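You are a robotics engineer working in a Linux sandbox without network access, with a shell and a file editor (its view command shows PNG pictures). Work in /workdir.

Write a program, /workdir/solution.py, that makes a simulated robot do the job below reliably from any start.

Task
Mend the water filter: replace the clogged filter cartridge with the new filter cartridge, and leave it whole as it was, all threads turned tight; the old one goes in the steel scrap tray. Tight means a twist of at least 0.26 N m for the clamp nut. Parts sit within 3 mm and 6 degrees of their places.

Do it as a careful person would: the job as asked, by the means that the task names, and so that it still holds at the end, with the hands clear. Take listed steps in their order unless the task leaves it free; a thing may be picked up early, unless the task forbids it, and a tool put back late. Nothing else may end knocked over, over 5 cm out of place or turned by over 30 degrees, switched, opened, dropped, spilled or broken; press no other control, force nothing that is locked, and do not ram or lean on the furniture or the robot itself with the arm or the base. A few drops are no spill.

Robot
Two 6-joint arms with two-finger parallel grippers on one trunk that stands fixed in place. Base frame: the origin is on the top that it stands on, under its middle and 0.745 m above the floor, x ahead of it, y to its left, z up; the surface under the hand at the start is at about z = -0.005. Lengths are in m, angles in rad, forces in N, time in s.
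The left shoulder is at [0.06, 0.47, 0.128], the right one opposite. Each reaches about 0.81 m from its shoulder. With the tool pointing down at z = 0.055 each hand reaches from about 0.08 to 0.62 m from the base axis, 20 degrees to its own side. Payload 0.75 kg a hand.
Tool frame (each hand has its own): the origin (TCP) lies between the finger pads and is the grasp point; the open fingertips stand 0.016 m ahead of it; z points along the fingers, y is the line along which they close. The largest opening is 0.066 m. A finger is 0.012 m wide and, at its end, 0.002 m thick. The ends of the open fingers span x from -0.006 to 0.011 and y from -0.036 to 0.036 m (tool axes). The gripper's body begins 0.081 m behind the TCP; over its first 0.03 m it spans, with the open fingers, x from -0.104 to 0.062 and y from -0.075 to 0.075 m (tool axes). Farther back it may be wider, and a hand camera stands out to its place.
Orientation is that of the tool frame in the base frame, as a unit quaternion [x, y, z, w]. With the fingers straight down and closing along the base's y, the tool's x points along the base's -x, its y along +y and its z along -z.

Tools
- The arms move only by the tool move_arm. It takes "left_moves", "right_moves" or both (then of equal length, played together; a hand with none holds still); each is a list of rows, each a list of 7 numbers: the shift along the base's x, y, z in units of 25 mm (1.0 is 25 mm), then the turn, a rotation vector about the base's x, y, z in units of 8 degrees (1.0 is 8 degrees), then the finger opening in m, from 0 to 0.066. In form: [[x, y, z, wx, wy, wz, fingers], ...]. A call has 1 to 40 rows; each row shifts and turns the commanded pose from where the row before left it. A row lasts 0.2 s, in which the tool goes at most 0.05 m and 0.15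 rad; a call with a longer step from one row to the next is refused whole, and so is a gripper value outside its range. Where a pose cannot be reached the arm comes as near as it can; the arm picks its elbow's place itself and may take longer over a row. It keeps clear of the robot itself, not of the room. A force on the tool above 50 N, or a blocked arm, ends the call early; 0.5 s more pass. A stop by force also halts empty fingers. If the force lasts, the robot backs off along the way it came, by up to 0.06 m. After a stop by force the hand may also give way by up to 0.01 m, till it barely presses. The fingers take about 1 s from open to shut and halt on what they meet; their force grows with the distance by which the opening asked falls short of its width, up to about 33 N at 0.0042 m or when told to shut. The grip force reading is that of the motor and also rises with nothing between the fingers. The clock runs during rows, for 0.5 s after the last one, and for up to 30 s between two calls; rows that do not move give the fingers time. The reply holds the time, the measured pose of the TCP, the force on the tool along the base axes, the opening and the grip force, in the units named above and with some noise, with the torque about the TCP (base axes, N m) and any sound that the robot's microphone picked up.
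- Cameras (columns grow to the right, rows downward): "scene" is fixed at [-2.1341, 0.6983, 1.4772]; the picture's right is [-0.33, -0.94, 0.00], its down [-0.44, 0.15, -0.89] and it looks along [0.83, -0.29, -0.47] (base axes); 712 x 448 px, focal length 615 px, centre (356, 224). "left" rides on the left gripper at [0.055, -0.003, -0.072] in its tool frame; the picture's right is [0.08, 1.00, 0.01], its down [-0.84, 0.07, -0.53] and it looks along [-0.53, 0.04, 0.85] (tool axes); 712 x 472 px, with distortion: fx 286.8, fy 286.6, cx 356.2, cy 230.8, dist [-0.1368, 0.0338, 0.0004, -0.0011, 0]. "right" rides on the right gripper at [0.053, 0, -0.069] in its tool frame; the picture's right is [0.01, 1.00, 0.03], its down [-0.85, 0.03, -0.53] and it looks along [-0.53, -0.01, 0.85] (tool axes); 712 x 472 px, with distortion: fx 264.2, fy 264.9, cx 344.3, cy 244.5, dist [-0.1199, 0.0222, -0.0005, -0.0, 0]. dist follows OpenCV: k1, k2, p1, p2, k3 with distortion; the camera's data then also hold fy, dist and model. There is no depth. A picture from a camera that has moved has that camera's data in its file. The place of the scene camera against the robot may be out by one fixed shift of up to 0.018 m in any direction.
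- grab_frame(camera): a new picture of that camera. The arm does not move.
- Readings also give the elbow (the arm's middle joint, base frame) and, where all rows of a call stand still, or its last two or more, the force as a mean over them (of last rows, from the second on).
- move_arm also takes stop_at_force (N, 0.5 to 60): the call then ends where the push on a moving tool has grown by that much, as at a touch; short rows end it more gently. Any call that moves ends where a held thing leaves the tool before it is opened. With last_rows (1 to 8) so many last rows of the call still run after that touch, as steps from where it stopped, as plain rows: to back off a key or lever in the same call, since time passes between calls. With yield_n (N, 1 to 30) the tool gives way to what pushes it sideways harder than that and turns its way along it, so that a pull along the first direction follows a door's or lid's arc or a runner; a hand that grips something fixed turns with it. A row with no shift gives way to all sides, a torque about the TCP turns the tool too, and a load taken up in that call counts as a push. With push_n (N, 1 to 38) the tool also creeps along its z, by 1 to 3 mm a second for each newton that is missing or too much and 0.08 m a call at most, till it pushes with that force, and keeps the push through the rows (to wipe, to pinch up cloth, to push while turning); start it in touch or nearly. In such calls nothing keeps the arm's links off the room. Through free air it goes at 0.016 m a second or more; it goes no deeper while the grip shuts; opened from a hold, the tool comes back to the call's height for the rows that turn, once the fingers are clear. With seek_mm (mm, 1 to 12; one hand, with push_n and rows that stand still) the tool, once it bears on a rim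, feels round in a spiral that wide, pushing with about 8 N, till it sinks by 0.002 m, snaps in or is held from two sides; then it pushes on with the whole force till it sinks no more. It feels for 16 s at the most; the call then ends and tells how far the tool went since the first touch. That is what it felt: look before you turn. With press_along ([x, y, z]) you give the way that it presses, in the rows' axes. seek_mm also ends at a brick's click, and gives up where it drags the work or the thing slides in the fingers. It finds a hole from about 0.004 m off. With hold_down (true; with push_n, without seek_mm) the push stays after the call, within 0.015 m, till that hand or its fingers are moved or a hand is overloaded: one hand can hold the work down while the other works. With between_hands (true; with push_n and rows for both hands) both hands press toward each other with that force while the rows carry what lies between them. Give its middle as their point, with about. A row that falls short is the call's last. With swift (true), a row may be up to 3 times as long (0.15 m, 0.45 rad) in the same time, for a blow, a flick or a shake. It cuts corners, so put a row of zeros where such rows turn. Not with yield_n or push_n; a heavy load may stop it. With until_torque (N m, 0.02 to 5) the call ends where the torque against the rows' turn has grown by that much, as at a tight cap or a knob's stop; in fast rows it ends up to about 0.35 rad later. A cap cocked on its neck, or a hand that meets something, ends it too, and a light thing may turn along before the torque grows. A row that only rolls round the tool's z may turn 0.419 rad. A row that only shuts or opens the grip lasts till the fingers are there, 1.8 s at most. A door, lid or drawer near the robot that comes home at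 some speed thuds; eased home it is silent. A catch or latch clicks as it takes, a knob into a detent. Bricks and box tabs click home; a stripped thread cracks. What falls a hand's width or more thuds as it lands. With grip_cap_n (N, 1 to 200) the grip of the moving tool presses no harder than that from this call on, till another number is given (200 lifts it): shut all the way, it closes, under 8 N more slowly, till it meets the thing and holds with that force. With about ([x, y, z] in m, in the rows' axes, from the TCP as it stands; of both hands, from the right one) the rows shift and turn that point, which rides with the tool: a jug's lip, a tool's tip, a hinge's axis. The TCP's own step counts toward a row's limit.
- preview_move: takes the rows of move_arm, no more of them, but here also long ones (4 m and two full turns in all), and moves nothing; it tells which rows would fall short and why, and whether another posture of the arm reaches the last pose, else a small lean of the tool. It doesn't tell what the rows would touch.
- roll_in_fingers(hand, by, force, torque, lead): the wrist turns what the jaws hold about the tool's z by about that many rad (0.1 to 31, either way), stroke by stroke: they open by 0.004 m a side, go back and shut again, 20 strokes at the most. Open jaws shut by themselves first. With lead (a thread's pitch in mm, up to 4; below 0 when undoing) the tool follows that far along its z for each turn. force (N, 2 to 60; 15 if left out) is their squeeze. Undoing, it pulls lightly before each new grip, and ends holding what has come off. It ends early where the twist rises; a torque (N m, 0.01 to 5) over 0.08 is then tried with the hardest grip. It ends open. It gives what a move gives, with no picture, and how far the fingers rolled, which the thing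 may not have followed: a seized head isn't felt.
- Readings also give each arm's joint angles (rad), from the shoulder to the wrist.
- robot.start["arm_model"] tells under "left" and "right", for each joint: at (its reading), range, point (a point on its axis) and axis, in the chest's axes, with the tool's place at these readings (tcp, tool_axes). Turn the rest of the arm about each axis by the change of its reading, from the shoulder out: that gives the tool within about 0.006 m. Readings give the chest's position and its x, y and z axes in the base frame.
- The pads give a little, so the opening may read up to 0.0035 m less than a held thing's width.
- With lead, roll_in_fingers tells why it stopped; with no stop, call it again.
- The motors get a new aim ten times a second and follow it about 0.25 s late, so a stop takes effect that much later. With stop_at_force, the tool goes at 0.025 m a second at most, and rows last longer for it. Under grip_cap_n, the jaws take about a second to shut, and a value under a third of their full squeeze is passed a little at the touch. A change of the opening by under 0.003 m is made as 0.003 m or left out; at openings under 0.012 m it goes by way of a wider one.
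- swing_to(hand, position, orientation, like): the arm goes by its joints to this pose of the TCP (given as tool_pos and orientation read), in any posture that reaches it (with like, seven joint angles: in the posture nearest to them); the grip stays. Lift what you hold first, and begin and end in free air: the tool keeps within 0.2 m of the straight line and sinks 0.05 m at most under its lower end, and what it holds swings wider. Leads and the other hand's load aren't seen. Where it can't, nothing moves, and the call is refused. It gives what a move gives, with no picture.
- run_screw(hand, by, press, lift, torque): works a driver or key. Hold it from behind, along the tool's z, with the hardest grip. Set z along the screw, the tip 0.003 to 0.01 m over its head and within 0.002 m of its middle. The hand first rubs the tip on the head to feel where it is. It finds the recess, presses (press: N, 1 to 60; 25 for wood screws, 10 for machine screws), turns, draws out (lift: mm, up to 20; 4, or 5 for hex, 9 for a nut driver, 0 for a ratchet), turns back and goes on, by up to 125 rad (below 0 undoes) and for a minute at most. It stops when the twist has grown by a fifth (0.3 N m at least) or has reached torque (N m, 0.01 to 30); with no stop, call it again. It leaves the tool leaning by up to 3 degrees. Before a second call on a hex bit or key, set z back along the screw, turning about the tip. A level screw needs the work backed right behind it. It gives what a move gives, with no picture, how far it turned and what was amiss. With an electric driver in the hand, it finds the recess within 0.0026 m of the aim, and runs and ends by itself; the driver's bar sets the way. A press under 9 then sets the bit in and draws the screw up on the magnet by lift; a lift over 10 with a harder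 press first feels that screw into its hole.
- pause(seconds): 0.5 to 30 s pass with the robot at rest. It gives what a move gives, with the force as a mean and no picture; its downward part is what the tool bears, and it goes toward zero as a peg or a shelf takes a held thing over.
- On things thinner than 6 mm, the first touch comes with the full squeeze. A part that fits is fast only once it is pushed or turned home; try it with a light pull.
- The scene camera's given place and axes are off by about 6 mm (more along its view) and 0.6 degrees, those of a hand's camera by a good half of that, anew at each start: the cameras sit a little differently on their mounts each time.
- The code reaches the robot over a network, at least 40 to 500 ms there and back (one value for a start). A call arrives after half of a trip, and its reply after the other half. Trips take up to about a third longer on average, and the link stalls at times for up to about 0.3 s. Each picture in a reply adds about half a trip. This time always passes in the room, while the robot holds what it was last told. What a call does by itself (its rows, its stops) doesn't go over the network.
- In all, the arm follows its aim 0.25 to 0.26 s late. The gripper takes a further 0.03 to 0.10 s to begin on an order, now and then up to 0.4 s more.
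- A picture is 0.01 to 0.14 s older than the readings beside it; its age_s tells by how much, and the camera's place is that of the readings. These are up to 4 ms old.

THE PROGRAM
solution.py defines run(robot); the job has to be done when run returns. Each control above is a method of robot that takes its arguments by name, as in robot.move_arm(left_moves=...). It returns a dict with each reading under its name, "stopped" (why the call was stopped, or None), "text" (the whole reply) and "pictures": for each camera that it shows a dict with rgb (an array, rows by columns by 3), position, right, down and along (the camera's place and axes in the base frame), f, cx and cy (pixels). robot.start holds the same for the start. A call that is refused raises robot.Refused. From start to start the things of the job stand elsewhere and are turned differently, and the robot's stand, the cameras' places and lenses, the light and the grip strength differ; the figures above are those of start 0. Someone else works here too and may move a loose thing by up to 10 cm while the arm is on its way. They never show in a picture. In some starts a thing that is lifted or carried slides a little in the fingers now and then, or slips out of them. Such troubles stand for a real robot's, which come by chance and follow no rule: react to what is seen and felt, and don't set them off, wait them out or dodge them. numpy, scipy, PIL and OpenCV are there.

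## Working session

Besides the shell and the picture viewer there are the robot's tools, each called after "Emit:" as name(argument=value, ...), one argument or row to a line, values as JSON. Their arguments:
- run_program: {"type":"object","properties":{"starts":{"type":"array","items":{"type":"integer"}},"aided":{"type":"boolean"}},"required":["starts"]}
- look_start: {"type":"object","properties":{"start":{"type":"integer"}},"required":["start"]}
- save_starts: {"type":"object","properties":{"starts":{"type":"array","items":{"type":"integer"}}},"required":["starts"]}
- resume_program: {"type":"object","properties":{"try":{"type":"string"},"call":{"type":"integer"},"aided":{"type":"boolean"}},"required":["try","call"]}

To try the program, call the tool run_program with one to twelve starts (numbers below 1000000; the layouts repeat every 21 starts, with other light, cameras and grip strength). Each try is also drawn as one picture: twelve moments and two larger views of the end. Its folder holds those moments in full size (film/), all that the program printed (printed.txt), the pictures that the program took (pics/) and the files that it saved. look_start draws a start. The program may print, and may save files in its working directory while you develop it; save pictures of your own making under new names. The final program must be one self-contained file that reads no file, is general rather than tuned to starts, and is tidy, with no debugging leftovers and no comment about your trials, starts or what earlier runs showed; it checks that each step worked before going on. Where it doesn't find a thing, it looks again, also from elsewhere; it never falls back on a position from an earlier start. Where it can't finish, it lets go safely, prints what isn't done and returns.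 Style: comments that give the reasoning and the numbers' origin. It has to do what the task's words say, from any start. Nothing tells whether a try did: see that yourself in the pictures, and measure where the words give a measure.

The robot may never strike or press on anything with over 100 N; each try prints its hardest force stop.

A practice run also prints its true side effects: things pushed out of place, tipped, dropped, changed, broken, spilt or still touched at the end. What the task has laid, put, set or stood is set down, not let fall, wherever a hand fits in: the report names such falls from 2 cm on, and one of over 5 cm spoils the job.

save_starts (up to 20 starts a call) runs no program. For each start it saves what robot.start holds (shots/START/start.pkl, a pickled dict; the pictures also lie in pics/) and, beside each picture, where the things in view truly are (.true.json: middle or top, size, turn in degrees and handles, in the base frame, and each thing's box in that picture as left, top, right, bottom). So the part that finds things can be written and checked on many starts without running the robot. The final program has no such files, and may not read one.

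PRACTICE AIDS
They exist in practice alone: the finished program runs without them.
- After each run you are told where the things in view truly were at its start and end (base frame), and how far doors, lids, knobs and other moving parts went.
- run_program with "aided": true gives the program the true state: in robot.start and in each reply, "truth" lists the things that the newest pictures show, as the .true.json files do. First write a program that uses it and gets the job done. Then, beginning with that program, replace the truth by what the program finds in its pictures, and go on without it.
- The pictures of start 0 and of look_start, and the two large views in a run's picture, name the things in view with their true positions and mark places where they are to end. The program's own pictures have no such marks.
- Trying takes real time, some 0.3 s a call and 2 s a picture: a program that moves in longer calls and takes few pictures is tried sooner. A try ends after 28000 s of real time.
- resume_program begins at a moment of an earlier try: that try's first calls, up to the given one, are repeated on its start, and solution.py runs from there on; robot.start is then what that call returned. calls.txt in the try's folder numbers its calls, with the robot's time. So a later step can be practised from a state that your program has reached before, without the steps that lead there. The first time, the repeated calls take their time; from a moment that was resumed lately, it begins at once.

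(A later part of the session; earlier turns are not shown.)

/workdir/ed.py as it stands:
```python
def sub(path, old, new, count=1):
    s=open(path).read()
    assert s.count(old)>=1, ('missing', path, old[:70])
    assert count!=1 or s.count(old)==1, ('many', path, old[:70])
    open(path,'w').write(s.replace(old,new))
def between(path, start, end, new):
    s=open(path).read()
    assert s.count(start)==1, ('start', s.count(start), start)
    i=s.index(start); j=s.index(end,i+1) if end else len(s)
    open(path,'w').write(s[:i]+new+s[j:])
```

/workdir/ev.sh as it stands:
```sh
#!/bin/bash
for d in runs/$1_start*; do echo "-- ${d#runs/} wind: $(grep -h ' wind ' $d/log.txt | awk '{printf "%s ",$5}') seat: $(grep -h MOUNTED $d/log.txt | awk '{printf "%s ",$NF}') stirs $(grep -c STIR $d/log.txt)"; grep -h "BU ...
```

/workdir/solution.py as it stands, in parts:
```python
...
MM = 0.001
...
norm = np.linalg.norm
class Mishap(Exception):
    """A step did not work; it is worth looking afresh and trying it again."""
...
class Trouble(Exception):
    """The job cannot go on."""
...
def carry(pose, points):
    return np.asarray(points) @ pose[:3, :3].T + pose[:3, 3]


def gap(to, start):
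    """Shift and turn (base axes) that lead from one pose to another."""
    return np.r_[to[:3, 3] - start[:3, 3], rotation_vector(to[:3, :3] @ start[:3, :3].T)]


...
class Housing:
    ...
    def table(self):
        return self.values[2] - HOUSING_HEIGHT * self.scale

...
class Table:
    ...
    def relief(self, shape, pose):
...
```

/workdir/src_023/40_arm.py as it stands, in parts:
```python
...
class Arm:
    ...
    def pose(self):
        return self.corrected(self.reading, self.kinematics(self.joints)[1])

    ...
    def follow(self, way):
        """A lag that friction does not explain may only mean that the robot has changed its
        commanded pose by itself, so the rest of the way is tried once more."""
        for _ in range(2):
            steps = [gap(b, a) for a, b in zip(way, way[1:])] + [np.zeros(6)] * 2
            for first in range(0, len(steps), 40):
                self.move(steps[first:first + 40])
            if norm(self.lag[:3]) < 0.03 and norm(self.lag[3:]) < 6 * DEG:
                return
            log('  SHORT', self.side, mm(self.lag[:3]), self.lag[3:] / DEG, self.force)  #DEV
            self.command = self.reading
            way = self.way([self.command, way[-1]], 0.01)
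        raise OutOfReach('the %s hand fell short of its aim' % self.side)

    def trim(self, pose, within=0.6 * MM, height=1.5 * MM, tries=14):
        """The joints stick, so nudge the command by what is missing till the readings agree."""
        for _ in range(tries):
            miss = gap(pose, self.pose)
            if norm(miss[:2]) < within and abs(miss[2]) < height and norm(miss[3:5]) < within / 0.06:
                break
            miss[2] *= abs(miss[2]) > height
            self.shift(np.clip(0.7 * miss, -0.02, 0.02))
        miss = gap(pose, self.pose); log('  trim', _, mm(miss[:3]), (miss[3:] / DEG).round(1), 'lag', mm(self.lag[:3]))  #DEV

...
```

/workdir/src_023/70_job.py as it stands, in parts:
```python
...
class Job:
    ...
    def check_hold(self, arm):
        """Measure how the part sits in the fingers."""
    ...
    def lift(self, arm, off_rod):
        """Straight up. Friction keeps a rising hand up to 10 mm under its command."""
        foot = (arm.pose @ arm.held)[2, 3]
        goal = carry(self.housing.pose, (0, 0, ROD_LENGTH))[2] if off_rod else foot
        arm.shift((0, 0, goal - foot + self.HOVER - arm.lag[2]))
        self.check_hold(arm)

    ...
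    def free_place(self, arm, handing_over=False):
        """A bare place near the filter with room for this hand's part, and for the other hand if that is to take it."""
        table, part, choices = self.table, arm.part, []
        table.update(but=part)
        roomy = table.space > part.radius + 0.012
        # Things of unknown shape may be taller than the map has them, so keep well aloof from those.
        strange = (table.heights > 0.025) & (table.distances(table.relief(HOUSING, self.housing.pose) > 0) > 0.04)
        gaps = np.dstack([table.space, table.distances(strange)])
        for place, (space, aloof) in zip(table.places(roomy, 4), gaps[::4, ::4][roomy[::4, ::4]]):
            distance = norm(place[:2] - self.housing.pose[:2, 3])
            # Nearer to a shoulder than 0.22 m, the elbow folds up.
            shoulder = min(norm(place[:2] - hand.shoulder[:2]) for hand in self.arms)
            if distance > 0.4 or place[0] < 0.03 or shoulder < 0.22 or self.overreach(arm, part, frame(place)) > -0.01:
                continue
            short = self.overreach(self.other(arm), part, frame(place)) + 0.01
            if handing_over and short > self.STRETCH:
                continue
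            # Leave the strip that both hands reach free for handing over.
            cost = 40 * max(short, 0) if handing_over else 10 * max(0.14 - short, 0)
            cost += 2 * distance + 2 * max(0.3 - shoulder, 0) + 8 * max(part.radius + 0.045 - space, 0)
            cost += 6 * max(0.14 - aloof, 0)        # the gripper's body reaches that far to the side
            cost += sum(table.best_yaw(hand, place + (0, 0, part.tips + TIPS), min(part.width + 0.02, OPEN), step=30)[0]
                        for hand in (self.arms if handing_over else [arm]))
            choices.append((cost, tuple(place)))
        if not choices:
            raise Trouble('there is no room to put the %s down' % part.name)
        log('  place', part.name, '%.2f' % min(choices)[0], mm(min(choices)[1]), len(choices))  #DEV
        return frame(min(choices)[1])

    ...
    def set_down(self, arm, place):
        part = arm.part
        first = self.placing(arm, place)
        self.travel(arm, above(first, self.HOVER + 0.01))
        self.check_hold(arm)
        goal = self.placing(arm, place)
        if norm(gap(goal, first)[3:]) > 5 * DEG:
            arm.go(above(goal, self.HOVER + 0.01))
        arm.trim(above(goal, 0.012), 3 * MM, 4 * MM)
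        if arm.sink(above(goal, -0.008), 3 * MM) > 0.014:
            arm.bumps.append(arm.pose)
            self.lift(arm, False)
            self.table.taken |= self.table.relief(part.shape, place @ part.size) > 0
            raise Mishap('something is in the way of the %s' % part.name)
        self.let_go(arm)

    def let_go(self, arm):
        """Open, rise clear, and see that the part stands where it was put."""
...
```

Emit:
run_program(
  starts=[135,136,137,138,139,140,141,142,143,1001,2002,3003],
)

```text
start 135: the program ran to its end; ended at 944 s after 601 calls; force stops 0; side effects: none; picture: runs/024_start135/film.png
truly, at the start (base frame, m): filter cartridge middle [0.234, -0.2, 0.017], turned -97.0 degrees; baffle disc middle [0.261, 0.074, 0.093], turned -87.0 degrees; filter bowl middle [0.261, 0.074, 0.07], turned -87.0 degrees; sealing collar middle [0.261, 0.074, 0.112], turned -87.0 degrees; clamp nut middle [0.261, 0.074, 0.129], turned 62.0 degrees; clogged filter cartridge middle [0.261, 0.074, 0.06], turned -87.0 degrees; steel scrap tray top [0.216, -0.419, -0.004], turned -68.0 degrees; steel scrap tray middle [0.216, -0.419, 0.006], turned -68.0 degrees; leaflet middle [0.578, -0.372, 0.115], turned -96.0 degrees
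truly, at the end (base frame, m): filter cartridge middle [0.261, 0.074, 0.06], turned -98.0 degrees; baffle disc middle [0.261, 0.074, 0.093], turned -86.0 degrees; filter bowl middle [0.262, 0.074, 0.07], turned -87.0 degrees; sealing collar middle [0.261, 0.074, 0.112], turned -88.0 degrees; clamp nut middle [0.261, 0.074, 0.127], turned -47.0 degrees; clogged filter cartridge middle [0.214, -0.418, 0.021], turned -86.0 degrees; steel scrap tray top [0.216, -0.419, -0.004], turned -68.0 degrees; steel scrap tray middle [0.216, -0.419, 0.006], turned -68.0 degrees
The filter is mended; the clamp nut bore a twist of 0.57 N m.

start 136: the program ran to its end; ended at 1257 s after 678 calls; force stops 0; side effects: none; picture: runs/024_start136/film.png
truly, at the start (base frame, m): filter cartridge middle [0.096, -0.022, 0.022], turned -119.0 degrees; baffle disc middle [0.261, 0.079, 0.102], turned -91.0 degrees; filter bowl middle [0.261, 0.079, 0.078], turned -91.0 degrees; sealing collar middle [0.261, 0.079, 0.122], turned -91.0 degrees; clamp nut middle [0.261, 0.079, 0.139], turned 87.0 degrees; clogged filter cartridge middle [0.261, 0.079, 0.067], turned -91.0 degrees; steel scrap tray top [0.213, -0.402, -0.001], turned -80.0 degrees; steel scrap tray middle [0.213, -0.402, 0.01], turned -80.0 degrees
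truly, at the end (base frame, m): 
The filter is mended; the clamp nut bore a twist of 0.57 N m.

start 137: the program ran to its end; ended at 886 s after 534 calls; force stops 0; side effects: none; picture: runs/024_start137/film.png
truly, at the start (base frame, m): filter cartridge middle [0.122, 0.027, 0.022], turned 82.0 degrees; baffle disc middle [0.23, 0.121, 0.104], turned -97.0 degrees; filter bowl middle [0.23, 0.121, 0.079], turned -97.0 degrees; sealing collar middle [0.23, 0.121, 0.124], turned -97.0 degrees; clamp nut middle [0.23, 0.121, 0.14], turned -96.0 degrees; clogged filter cartridge middle [0.23, 0.121, 0.068], turned -97.0 degrees; steel scrap tray top [0.123, -0.153, -0.001], turned 99.0 degrees; washing-up liquid middle [0.383, 0.263, 0.107], turned 6.0 degrees; leaflet middle [0.399, -0.475, 0.125], turned -105.0 degrees
truly, at the end (base frame, m): filter cartridge middle [0.23, 0.121, 0.068], turned 96.0 degrees; baffle disc middle [0.23, 0.122, 0.104], turned -98.0 degrees; filter bowl middle [0.23, 0.121, 0.079], turned -83.0 degrees; sealing collar middle [0.229, 0.121, 0.124], turned -112.0 degrees; clamp nut middle [0.23, 0.121, 0.14], turned 180.0 degrees; clogged filter cartridge middle [0.125, -0.154, 0.027], turned -112.0 degrees; steel scrap tray top [0.123, -0.153, -0.001], turned 99.0 degrees; washing-up liquid middle [0.383, 0.263, 0.107], turned 6.0 degrees; leaflet middle [0.399, -0.475, 0.125], turned -105.0 degrees; steel scrap tray middle [0.123, -0.153, 0.011], turned 99.0 degrees
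The filter is mended; the clamp nut bore a twist of 0.60 N m.

start 138: the program ran to its end; ended at 1127 s after 602 calls; force stops 0; side effects: none; picture: runs/024_start138/film.png
truly, at the start (base frame, m): filter cartridge middle [0.254, 0.124, 0.018], turned 31.0 degrees; baffle disc middle [0.156, 0.119, 0.101], turned -83.0 degrees; filter bowl middle [0.156, 0.119, 0.076], turned -83.0 degrees; sealing collar middle [0.156, 0.119, 0.122], turned -83.0 degrees; clamp nut middle [0.156, 0.119, 0.14], turned 135.0 degrees; clogged filter cartridge middle [0.156, 0.119, 0.065], turned -83.0 degrees; leaflet middle [0.485, -0.366, 0.114], turned -91.0 degrees; steel scrap tray middle [0.116, -0.291, 0.006], turned -50.0 degrees
truly, at the end (base frame, m): filter cartridge middle [0.156, 0.119, 0.065], turned 105.0 degrees; baffle disc middle [0.156, 0.119, 0.101], turned -68.0 degrees; filter bowl middle [0.156, 0.12, 0.076], turned -84.0 degrees; sealing collar middle [0.156, 0.12, 0.122], turned -172.0 degrees; clamp nut middle [0.156, 0.119, 0.139], turned 85.0 degrees; clogged filter cartridge middle [0.114, -0.295, 0.023], turned -10.0 degrees; steel scrap tray top [0.116, -0.29, -0.005], turned -50.0 degrees; steel scrap tray middle [0.116, -0.29, 0.006], turned -50.0 degrees; leaflet middle [0.485, -0.366, 0.114], turned -91.0 degrees
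The filter is mended; the clamp nut bore a twist of 0.66 N m.

start 139: the program ran to its end; ended at 1104 s after 639 calls; force stops 0; side effects: none; picture: runs/024_start139/film.png
truly, at the start (base frame, m): filter cartridge middle [0.182, -0.095, 0.02], turned -47.0 degrees; baffle disc middle [0.249, 0.089, 0.104], turned -92.0 degrees; filter bowl middle [0.249, 0.089, 0.079], turned -92.0 degrees; sealing collar middle [0.249, 0.089, 0.125], turned -92.0 degrees; clamp nut middle [0.249, 0.089, 0.143], turned 163.0 degrees; clogged filter cartridge middle [0.249, 0.089, 0.068], turned -92.0 degrees; steel scrap tray top [0.321, -0.213, -0.004], turned -19.0 degrees; steel scrap tray middle [0.321, -0.213, 0.006], turned -19.0 degrees
truly, at the end (base frame, m): filter cartridge middle [0.25, 0.088, 0.068], turned -136.0 degrees; baffle disc middle [0.249, 0.09, 0.104], turned -113.0 degrees; filter bowl middle [0.25, 0.089, 0.079], turned -91.0 degrees; sealing collar middle [0.249, 0.089, 0.125], turned -92.0 degrees; clamp nut middle [0.249, 0.089, 0.142], turned 172.0 degrees; clogged filter cartridge middle [0.316, -0.219, 0.024], turned -4.0 degrees; steel scrap tray top [0.321, -0.213, -0.004], turned -19.0 degrees; steel scrap tray middle [0.321, -0.213, 0.006], turned -19.0 degrees; leaflet middle [0.537, -0.397, 0.116], turned -90.0 degrees
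The filter is mended; the clamp nut bore a twist of 0.68 N m.

start 140: the program ran to its end; ended at 870 s after 535 calls; force stops 0; side effects: none; picture: runs/024_start140/film.png
truly, at the start (base frame, m): filter cartridge middle [0.24, 0.075, 0.023], turned -50.0 degrees; baffle disc middle [0.125, 0.18, 0.105], turned -84.0 degrees; filter bowl middle [0.125, 0.18, 0.08], turned -84.0 degrees; sealing collar middle [0.125, 0.18, 0.126], turned -84.0 degrees; clamp nut middle [0.125, 0.18, 0.145], turned 173.0 degrees; clogged filter cartridge middle [0.125, 0.18, 0.069], turned -84.0 degrees; steel scrap tray top [0.058, -0.194, -0.001], turned -92.0 degrees; leaflet middle [0.46, -0.278, 0.12], turned -76.0 degrees
truly, at the end (base frame, m): filter cartridge middle [0.125, 0.179, 0.069], turned -120.0 degrees; baffle disc middle [0.125, 0.179, 0.105], turned -97.0 degrees; filter bowl middle [0.125, 0.178, 0.08], turned -89.0 degrees; sealing collar middle [0.125, 0.179, 0.126], turned -97.0 degrees; clamp nut middle [0.125, 0.18, 0.142], turned -103.0 degrees; clogged filter cartridge middle [0.067, -0.194, 0.027], turned -14.0 degrees; steel scrap tray top [0.058, -0.194, -0.001], turned -92.0 degrees; leaflet middle [0.46, -0.278, 0.12], turned -76.0 degrees; steel scrap tray middle [0.058, -0.194, 0.009], turned -92.0 degrees
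The filter is mended; the clamp nut bore a twist of 0.64 N m.

start 141: the program ran to its end; ended at 935 s after 577 calls; force stops 0; side effects: none; picture: runs/024_start141/film.png
truly, at the start (base frame, m): filter cartridge middle [0.068, 0.101, 0.017], turned 121.0 degrees; baffle disc middle [0.199, 0.145, 0.095], turned -86.0 degrees; filter bowl middle [0.199, 0.145, 0.071], turned -86.0 degrees; sealing collar middle [0.199, 0.145, 0.114], turned -86.0 degrees; clamp nut middle [0.199, 0.145, 0.13], turned -86.0 degrees; clogged filter cartridge middle [0.199, 0.145, 0.061], turned -86.0 degrees; steel scrap tray top [0.21, -0.273, -0.006], turned -143.0 degrees; leaflet middle [0.502, -0.318, 0.126], turned -69.0 degrees; steel scrap tray middle [0.21, -0.273, 0.005], turned -143.0 degrees
truly, at the end (base frame, m): filter cartridge middle [0.198, 0.145, 0.061], turned 91.0 degrees; baffle disc middle [0.198, 0.145, 0.095], turned -85.0 degrees; filter bowl middle [0.198, 0.145, 0.071], turned -85.0 degrees; sealing collar middle [0.198, 0.145, 0.114], turned -70.0 degrees; clamp nut middle [0.199, 0.145, 0.13], turned 103.0 degrees; clogged filter cartridge middle [0.202, -0.271, 0.021], turned -100.0 degrees; steel scrap tray top [0.21, -0.273, -0.006], turned -143.0 degrees; steel scrap tray middle [0.21, -0.273, 0.005], turned -143.0 degrees; leaflet middle [0.502, -0.318, 0.126], turned -69.0 degrees
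The filter is mended; the clamp nut bore a twist of 0.60 N m.

start 142: the program ran to its end; ended at 1000 s after 592 calls; force stops 0; side effects: none; picture: runs/024_start142/film.png
truly, at the start (base frame, m): filter cartridge middle [0.088, 0.085, 0.021], turned -53.0 degrees; baffle disc middle [0.185, 0.163, 0.099], turned -92.0 degrees; filter bowl middle [0.185, 0.163, 0.076], turned -92.0 degrees; sealing collar middle [0.185, 0.163, 0.119], turned -92.0 degrees; clamp nut middle [0.185, 0.163, 0.136], turned -164.0 degrees; clogged filter cartridge middle [0.185, 0.163, 0.065], turned -92.0 degrees; steel scrap tray top [0.251, -0.11, -0.002], turned 93.0 degrees; leaflet middle [0.459, -0.436, 0.121], turned -84.0 degrees; pre-wax gel bottle middle [0.198, -0.361, 0.049], turned 1.0 degrees; cream tube middle [0.385, 0.218, 0.08], turned -128.0 degrees
truly, at the end (base frame, m): filter cartridge middle [0.185, 0.162, 0.065], turned 67.0 degrees; baffle disc middle [0.185, 0.163, 0.099], turned -97.0 degrees; filter bowl middle [0.185, 0.163, 0.076], turned -76.0 degrees; clamp nut middle [0.185, 0.163, 0.134], turned -3.0 degrees; clogged filter cartridge middle [0.25, -0.113, 0.025], turned -15.0 degrees; steel scrap tray top [0.252, -0.11, -0.002], turned 93.0 degrees; pre-wax gel bottle middle [0.198, -0.361, 0.049], turned 1.0 degrees; cream tube middle [0.385, 0.218, 0.08], turned -128.0 degrees; steel scrap tray middle [0.252, -0.11, 0.009], turned 93.0 degrees; leaflet middle [0.459, -0.436, 0.121], turned -84.0 degrees
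The filter is mended; the clamp nut bore a twist of 0.62 N m.

start 143: the program ran to its end; ended at 953 s after 615 calls; force stops 0; side effects: none; picture: runs/024_start143/film.png
truly, at the start (base frame, m): filter cartridge middle [0.218, -0.267, 0.027], turned 161.0 degrees; baffle disc middle [0.185, 0.075, 0.114], turned -88.0 degrees; filter bowl middle [0.185, 0.075, 0.088], turned -88.0 degrees; sealing collar middle [0.185, 0.075, 0.136], turned -88.0 degrees; clamp nut middle [0.185, 0.075, 0.153], turned -88.0 degrees; clogged filter cartridge middle [0.185, 0.075, 0.076], turned -88.0 degrees; steel scrap tray top [0.271, -0.391, 0.002], turned -97.0 degrees; body wrap tub middle [0.193, 0.297, 0.058], turned -148.0 degrees; steel scrap tray middle [0.271, -0.391, 0.014], turned -97.0 degrees; leaflet middle [0.544, -0.389, 0.127], turned -98.0 degrees
truly, at the end (base frame, m): filter cartridge middle [0.186, 0.075, 0.076], turned 8.0 degrees; baffle disc middle [0.185, 0.076, 0.114], turned -88.0 degrees; filter bowl middle [0.186, 0.075, 0.088], turned -89.0 degrees; sealing collar middle [0.185, 0.075, 0.136], turned -72.0 degrees; clamp nut middle [0.185, 0.075, 0.153], turned -146.0 degrees; clogged filter cartridge middle [0.264, -0.393, 0.031], turned -44.0 degrees; steel scrap tray top [0.271, -0.391, 0.002], turned -97.0 degrees; body wrap tub middle [0.193, 0.297, 0.058], turned -148.0 degrees; steel scrap tray middle [0.271, -0.391, 0.014], turned -97.0 degrees; leaflet middle [0.544, -0.389, 0.127], turned -98.0 degrees
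The filter is mended; the clamp nut bore a twist of 0.63 N m.

start 1001: the program ran to its end; ended at 905 s after 534 calls; force stops 0; side effects: none; picture: runs/024_start1001/film.png
truly, at the start (base frame, m): filter cartridge middle [0.24, 0.075, 0.023], turned -50.0 degrees; baffle disc middle [0.125, 0.18, 0.105], turned -84.0 degrees; filter bowl middle [0.125, 0.18, 0.08], turned -84.0 degrees; sealing collar middle [0.125, 0.18, 0.126], turned -84.0 degrees; clamp nut middle [0.125, 0.18, 0.145], turned 173.0 degrees; clogged filter cartridge middle [0.125, 0.18, 0.069], turned -84.0 degrees; steel scrap tray top [0.058, -0.194, -0.001], turned -92.0 degrees; washing-up liquid middle [0.293, -0.629, 0.108], turned -62.0 degrees; leaflet middle [0.46, -0.278, 0.12], turned -76.0 degrees
truly, at the end (base frame, m): filter cartridge middle [0.125, 0.18, 0.069], turned -34.0 degrees; baffle disc middle [0.125, 0.18, 0.105], turned -64.0 degrees; filter bowl middle [0.125, 0.18, 0.08], turned -83.0 degrees; sealing collar middle [0.125, 0.18, 0.126], turned -75.0 degrees; clamp nut middle [0.125, 0.18, 0.142], turned -36.0 degrees; clogged filter cartridge middle [0.06, -0.196, 0.027], turned -82.0 degrees; steel scrap tray top [0.058, -0.194, -0.001], turned -92.0 degrees; leaflet middle [0.46, -0.278, 0.12], turned -76.0 degrees; steel scrap tray middle [0.058, -0.194, 0.009], turned -92.0 degrees; washing-up liquid middle [0.293, -0.629, 0.108], turned -62.0 degrees
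The filter is mended; the clamp nut bore a twist of 0.63 N m.

start 2002: the program ran to its end; ended at 980 s after 594 calls; force stops 0; side effects: none; picture: runs/024_start2002/film.png
truly, at the start (base frame, m): filter cartridge middle [0.182, -0.17, 0.025], turned 83.0 degrees; baffle disc middle [0.208, 0.102, 0.111], turned -96.0 degrees; filter bowl middle [0.208, 0.102, 0.085], turned -96.0 degrees; sealing collar middle [0.208, 0.102, 0.133], turned -96.0 degrees; clamp nut middle [0.208, 0.102, 0.152], turned 49.0 degrees; clogged filter cartridge middle [0.208, 0.102, 0.074], turned -96.0 degrees; steel scrap tray top [0.216, -0.341, -0.001], turned -110.0 degrees; steel scrap tray middle [0.216, -0.341, 0.009], turned -110.0 degrees; leaflet middle [0.4, -0.498, 0.133], turned -95.0 degrees
truly, at the end (base frame, m): filter cartridge middle [0.208, 0.101, 0.074], turned 82.0 degrees; baffle disc middle [0.207, 0.102, 0.111], turned -98.0 degrees; filter bowl middle [0.208, 0.102, 0.085], turned -96.0 degrees; sealing collar middle [0.207, 0.102, 0.133], turned -96.0 degrees; clamp nut middle [0.208, 0.102, 0.151], turned -147.0 degrees; clogged filter cartridge middle [0.214, -0.341, 0.028], turned -8.0 degrees; steel scrap tray middle [0.216, -0.341, 0.009], turned -110.0 degrees; leaflet middle [0.4, -0.498, 0.133], turned -95.0 degrees
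The filter is mended; the clamp nut bore a twist of 0.71 N m.

start 3003: the program ran to its end; ended at 1013 s after 641 calls; force stops 0; side effects: none; picture: runs/024_start3003/film.png
truly, at the start (base frame, m): filter cartridge middle [0.059, -0.102, 0.024], turned 166.0 degrees; baffle disc middle [0.19, 0.074, 0.108], turned -83.0 degrees; filter bowl middle [0.19, 0.074, 0.083], turned -83.0 degrees; clamp nut middle [0.19, 0.074, 0.148], turned -101.0 degrees; clogged filter cartridge middle [0.19, 0.074, 0.071], turned -83.0 degrees; steel scrap tray top [0.331, -0.188, -0.001], turned 95.0 degrees; steel scrap tray middle [0.331, -0.188, 0.011], turned 95.0 degrees; leaflet middle [0.591, -0.439, 0.125], turned -88.0 degrees
truly, at the end (base frame, m): filter cartridge middle [0.189, 0.074, 0.071], turned -164.0 degrees; baffle disc middle [0.189, 0.074, 0.108], turned -83.0 degrees; filter bowl middle [0.189, 0.074, 0.083], turned -83.0 degrees; sealing collar middle [0.189, 0.074, 0.13], turned -53.0 degrees; clamp nut middle [0.19, 0.074, 0.147], turned 86.0 degrees; clogged filter cartridge middle [0.33, -0.19, 0.028], turned -82.0 degrees; steel scrap tray top [0.331, -0.188, -0.001], turned 95.0 degrees; steel scrap tray middle [0.331, -0.188, 0.011], turned 95.0 degrees
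The filter is mended; the clamp nut bore a twist of 0.61 N m.
```

```bash
cd /workdir && ./ev.sh 024 120 6 | sed 's/wind:.*seat/seat/'; python3 - <<'E'
import cv2
im=cv2.imread('runs/024_start136/film.png'); cv2.imwrite('v/a.png',im[400:])
E
```

```text
-- 024_start1001 seat: 0.6 -0.4 -0.4 -0.6 -0.6  stirs 2
-- 024_start135 seat: -0.1 -0.6 0.5 0.1 -0.8  stirs 6
-- 024_start136 seat: 1.7 0.3 -0.4 -1.1 -0.7  stirs 0
[251 v43] TIGHT [0. 0. 0. 0. 0.2 0.8 1.2 1.2 1.2 1.8 9.9]
[286 v50] SEARCH new cartridge 1 14 1.64 [ 29.8 -101.4 25. ] 3 
[303 v52] MISHAP the new cartridge slipped out of the fingers
[311 v55] SEARCH new cartridge 1 14 1.66 [54.7 77.7 17.7] 90 
[312 v55] SHORT right [ -18.2 148.2 -277.4] [ -2.2022 6.1159 -17.3076] [ 0.7 -1.8 0.1]
[338 v59] PASS new cartridge -86 0.64 [-3.2 -2.4 4.3] [-1.5 0.8 -1.6] [ 1.026 0.168 1.094 0.33 1.302 -0.494] [0.956 0.03
-- 024_start137 seat: 1.4 1.0 0.6 0.0 0.7  stirs 0
-- 024_start138 seat: 1.4 1.8 1.6 0.9 0.6  stirs 0
[179 v33] MISHAP the baffle disc slipped out of the fingers
[234 v42] MISHAP something is in the way of the clogged cartridge
[268 v47] TIGHT [0. 0. 0. 0. 0. 0.2 0.3 0.3 0.3 0.4 3.3]
-- 024_start139 seat: 2.0 -0.8 0.2 -1.0 0.2  stirs 0
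[184 v33] MISHAP the fingers missed the baffle disc
-- 024_start140 seat: 0.9 0.1 0.9 0.6 -1.3  stirs 2
-- 024_start141 seat: 0.3 -0.5 -0.3 0.3 0.7  stirs 2
-- 024_start142 seat: 0.4 -0.9 -0.6 -1.0 -0.7  stirs 0
-- 024_start143 seat: 2.7 0.1 2.2 0.2 1.1  stirs 0
[282 v47] MISHAP the fingers missed the new cartridge
[292 v51] SEARCH new cartridge 1 14 2.04 [ 159.8 -336.1 30. ] 0 
-- 024_start2002 seat: -0.9 -0.8 -0.3 -1.1 -0.8  stirs 0
-- 024_start3003 seat: 0.1 -0.3 -0.1 -0.5 -0.3  stirs 4
[484 v67] SEARCH sealing collar 1 14 1.82 [185.4 270.5 2.6] 2 
```

View /workdir/v/a.png

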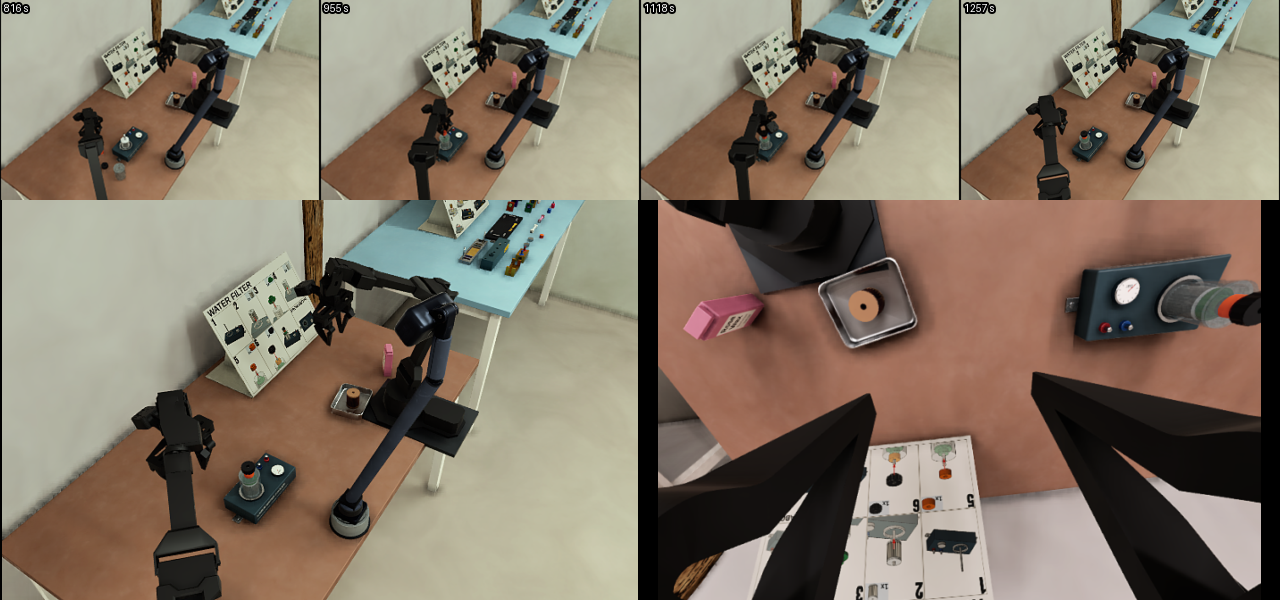

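```bash
cd /workdir && f(){ awk -v a=$2 -v b=$3 '{n=substr($1,2)+0} n>=a&&n<=b' runs/$1/log.txt | grep -v leads | cut -c1-190; echo; }; f 024_start136 311 318; f 024_start138 176 183;  f 024_start138 222 237; f 024_start139 174 187
```

```text
[311 603s v55]   SEARCH new cartridge 1 14 1.66 [54.7 77.7 17.7] 90 
[311 603s v55]   travel right [50.7 76.  84.8] 22 cost 7.76 height 0.358
[312 612s v55]    > move_arm None {'right hand out of reach, approached as far as the arm can': 'row 19 (row 19: joint 5 at its end (1 is at the shoulder); short by 0.004 m and 0.07 rad)'}
[312 612s v55]   SHORT right [ -18.2  148.2 -277.4] [ -2.2022   6.1159 -17.3076] [ 0.7 -1.8  0.1]
[314 619s v56]   spot new cartridge 0.96 [29.  69.  16.8] moved [-1.1  1.1 -0.8] tilt 89.9 UNSURE centre [53.7 78.7 16.9] 
[314 619s v56]   grasp 2.58 yaw 22 lean 7 [-0. -0. -1.] 20.0
[318 625s v56]   trim 4 [0.2 0.6 2.8] [ 0.5 -0.  -0.2] lag [3.3 6.5 3.9]

[177 358s v33]   sink 5 [-0.2 -0.8  0.2] [-0.1 -0.1 -0.2] lag [ 1.6 -2.4 -3.7] pressed 1.4 [ 0.5 -0.9  3.4]
[178 361s v33]   grip baffle disc -1.2
[179 364s v33]   STOPPED left stopped in row 8 (left hand): the held thing left the tool; the commanded pose is now the measured one [ 1.6 -2.2 13.7] [ 0.9 -2.   1.7]
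[179 364s v33] MISHAP the baffle disc slipped out of the fingers
[179 364s v33] ===== park ['baffle disc']
[181 368s v33]   travel left [153.  120.1 218.9] 0 cost 0.00 height 0.233
[183 371s v34]   spot baffle disc 0.93 [149.2 119.8  97.1] moved [ -1.5  -0.2 -59.2] tilt 1.9 UNSURE centre [149.5 120.  105.3] 
[183 371s v34]   travel left [151.6 120.1 159.8] 0 cost 0.00 height 0.216

[224 437s v39]   sink 7 [ 0.4 -0.1  1.7] [-0.1  0.  -0.2] lag [ 0.2  0.1 -3.3] pressed -0.1 [ 0.3 -0.6  2.5]
[225 440s v39]   grip clogged cartridge -1.4
[227 444s v40]   held clogged cartridge 0.91 [ 0.  -0.1 -1.3] change [ 0.4 -0.1  0.4] tilt [-0.4  0.1] open -1.4
[227 444s v40]   place clogged cartridge 0.40 [310.   20.   -9.8] 44
[227 444s v40]   travel left [311.7  20.   73.4] 0 cost 0.06 height 0.204
[229 449s v41]   held clogged cartridge 0.87 [-0.1 -0.1 -1.3] change [-0.1 -0.   0. ] tilt [-0.3  0.1] open -1.4
[231 453s v41]   trim 2 [-0.1  0.5 -3.8] [0.2 0.  0.2] lag [ 0.4 -0.9 -1.5]
[232 454s v41]   sink 1 [ -0.3   0.8 -23.8] [0.2 0.  0.2] lag [ 0.1 -0.3 -3.5] pressed 7.9 [ 1.7 -3.1 10.4]
[234 456s v42]   held clogged cartridge 0.89 [-1.7  0.2 15.4] change [-1.6  0.2 16.7] tilt [-0.7 -0.1] open -2.5
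[234 456s v42] MISHAP something is in the way of the clogged cartridge
[234 456s v42] ===== scrap ['clogged cartridge']
[234 456s v42]   place clogged cartridge 1.42 [ 90.  -80.   -9.8] 10
[234 456s v42]   travel left [ 89.8 -79.7  90.1] -75 cost 411.43 height 0.350
[236 465s v43]   held clogged cartridge 0.85 [-1.8  0.2 15.5] change [-0.1  0.   0.1] tilt [-0.6 -0.2] open -2.5

[174 336s v33]   spot baffle disc 0.92 [249.5  88.5  96.4] moved [ 0.5 -0.3 -2.8] tilt 0.0 [15. 79. 39.]
[174 336s v33]   grasp 2.81 yaw -45 lean 0 [-0. -0. -1.] 20.0
[177 340s v33]   trim 3 [ 1.1 -0.3 -2.4] [0.4 0.2 0.2] lag [ 0.2 -2.8 -1.3]
[183 347s v33]   sink 6 [-0.6  0.1  3.3] [-0.3 -0.1 -0.2] lag [ 1.  -2.1  0.1] pressed 0.0 [-1.6  2.2  1.6]
[184 349s v33]   grip baffle disc 14.1
[184 349s v33] MISHAP the fingers missed the baffle disc
[184 349s v33] ===== park ['baffle disc']
[186 354s v33]   travel left [251.   87.1 158.8] -45 cost 0.16 height 0.184
```

```bash
cd /workdir && python3 - <<'E'
from ed import *
p='src/70_job.py'
between(p,"            arm.bumps.append(arm.pose)\n            self.lift(arm, False)","        self.let_go(arm)\n",'''            self.check_hold(arm)        # it touched early, but may only have slid in the fingers
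            if carry(arm.pose @ arm.held, part.corners)[:, 2].min() > place[2, 3] + 6 * MM:
                arm.bumps.append(arm.pose)
                self.lift(arm, False)
                self.table.taken |= self.table.relief(part.shape, place @ part.size) > 0
                raise Mishap('something is in the way of the %s' % part.name)
''')
sub(p,'''            raise Trouble('there is no room to put the %s down' % part.name)''','''            for hand in self.arms:
                hand.bumps.clear()      # each of them bars more room than the thing that was met takes
            raise Mishap('there is no room to put the %s down' % part.name)''')
p='src/40_arm.py'
between(p,'''        """A lag that friction does not explain''',"            steps = [gap(b, a)",'''        """A lag that friction does not explain means that the robot has cut a call short at a joint's
        end or changed its commanded pose. Then the way is taken up again a little farther on."""
        for _ in range(4):
''')
sub(p,'''            way = self.way([self.command, way[-1]], 0.01)
''','''            done = np.argmin([norm(gap(pose, self.reading) / ([0.03] * 3 + [0.14] * 3)) for pose in way])
            rest = way[done + 3:] or way[-1:]
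            way = self.way([self.command, rest[0]]) + rest[1:]
''')
sub(p,'''        """The joints stick, so nudge the command by what is missing till the readings agree."""''',
'''        """The joints stick, so nudge the command by what is missing till the readings agree,
        or till the force is more than friction ever reads."""''')
sub(p,'''            if norm(miss[:2]) < within and abs(miss[2]) < height and norm(miss[3:5]) < within / 0.06:
                break
''','''            there = norm(miss[:2]) < within and abs(miss[2]) < height and norm(miss[3:5]) < within / 0.06
            if there or norm(self.force) > 16:
                break
''')
E
./final.sh && awk 'length>120' solution.py | wc -l && cp solution.py final_v4.py && ./build.sh; grep -n "def set_down" -A22 src/70_job.py | tail -12
```

```text
0
430-            if carry(arm.pose @ arm.held, part.corners)[:, 2].min() > place[2, 3] + 6 * MM:
431-                arm.bumps.append(arm.pose)
432-                self.lift(arm, False)
433-                self.table.taken |= self.table.relief(part.shape, place @ part.size) > 0
434-                raise Mishap('something is in the way of the %s' % part.name)
435-        self.let_go(arm)
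436-
437-    def let_go(self, arm):
438-        """Open, rise clear, and see that the part stands where it was put."""
439-        part = arm.part
440-        part.pose = arm.pose @ arm.held
441-        log('  let go', part.name, mm(part.pose[:3, 3]), 'table', mm(self.table.level))  #DEV
```

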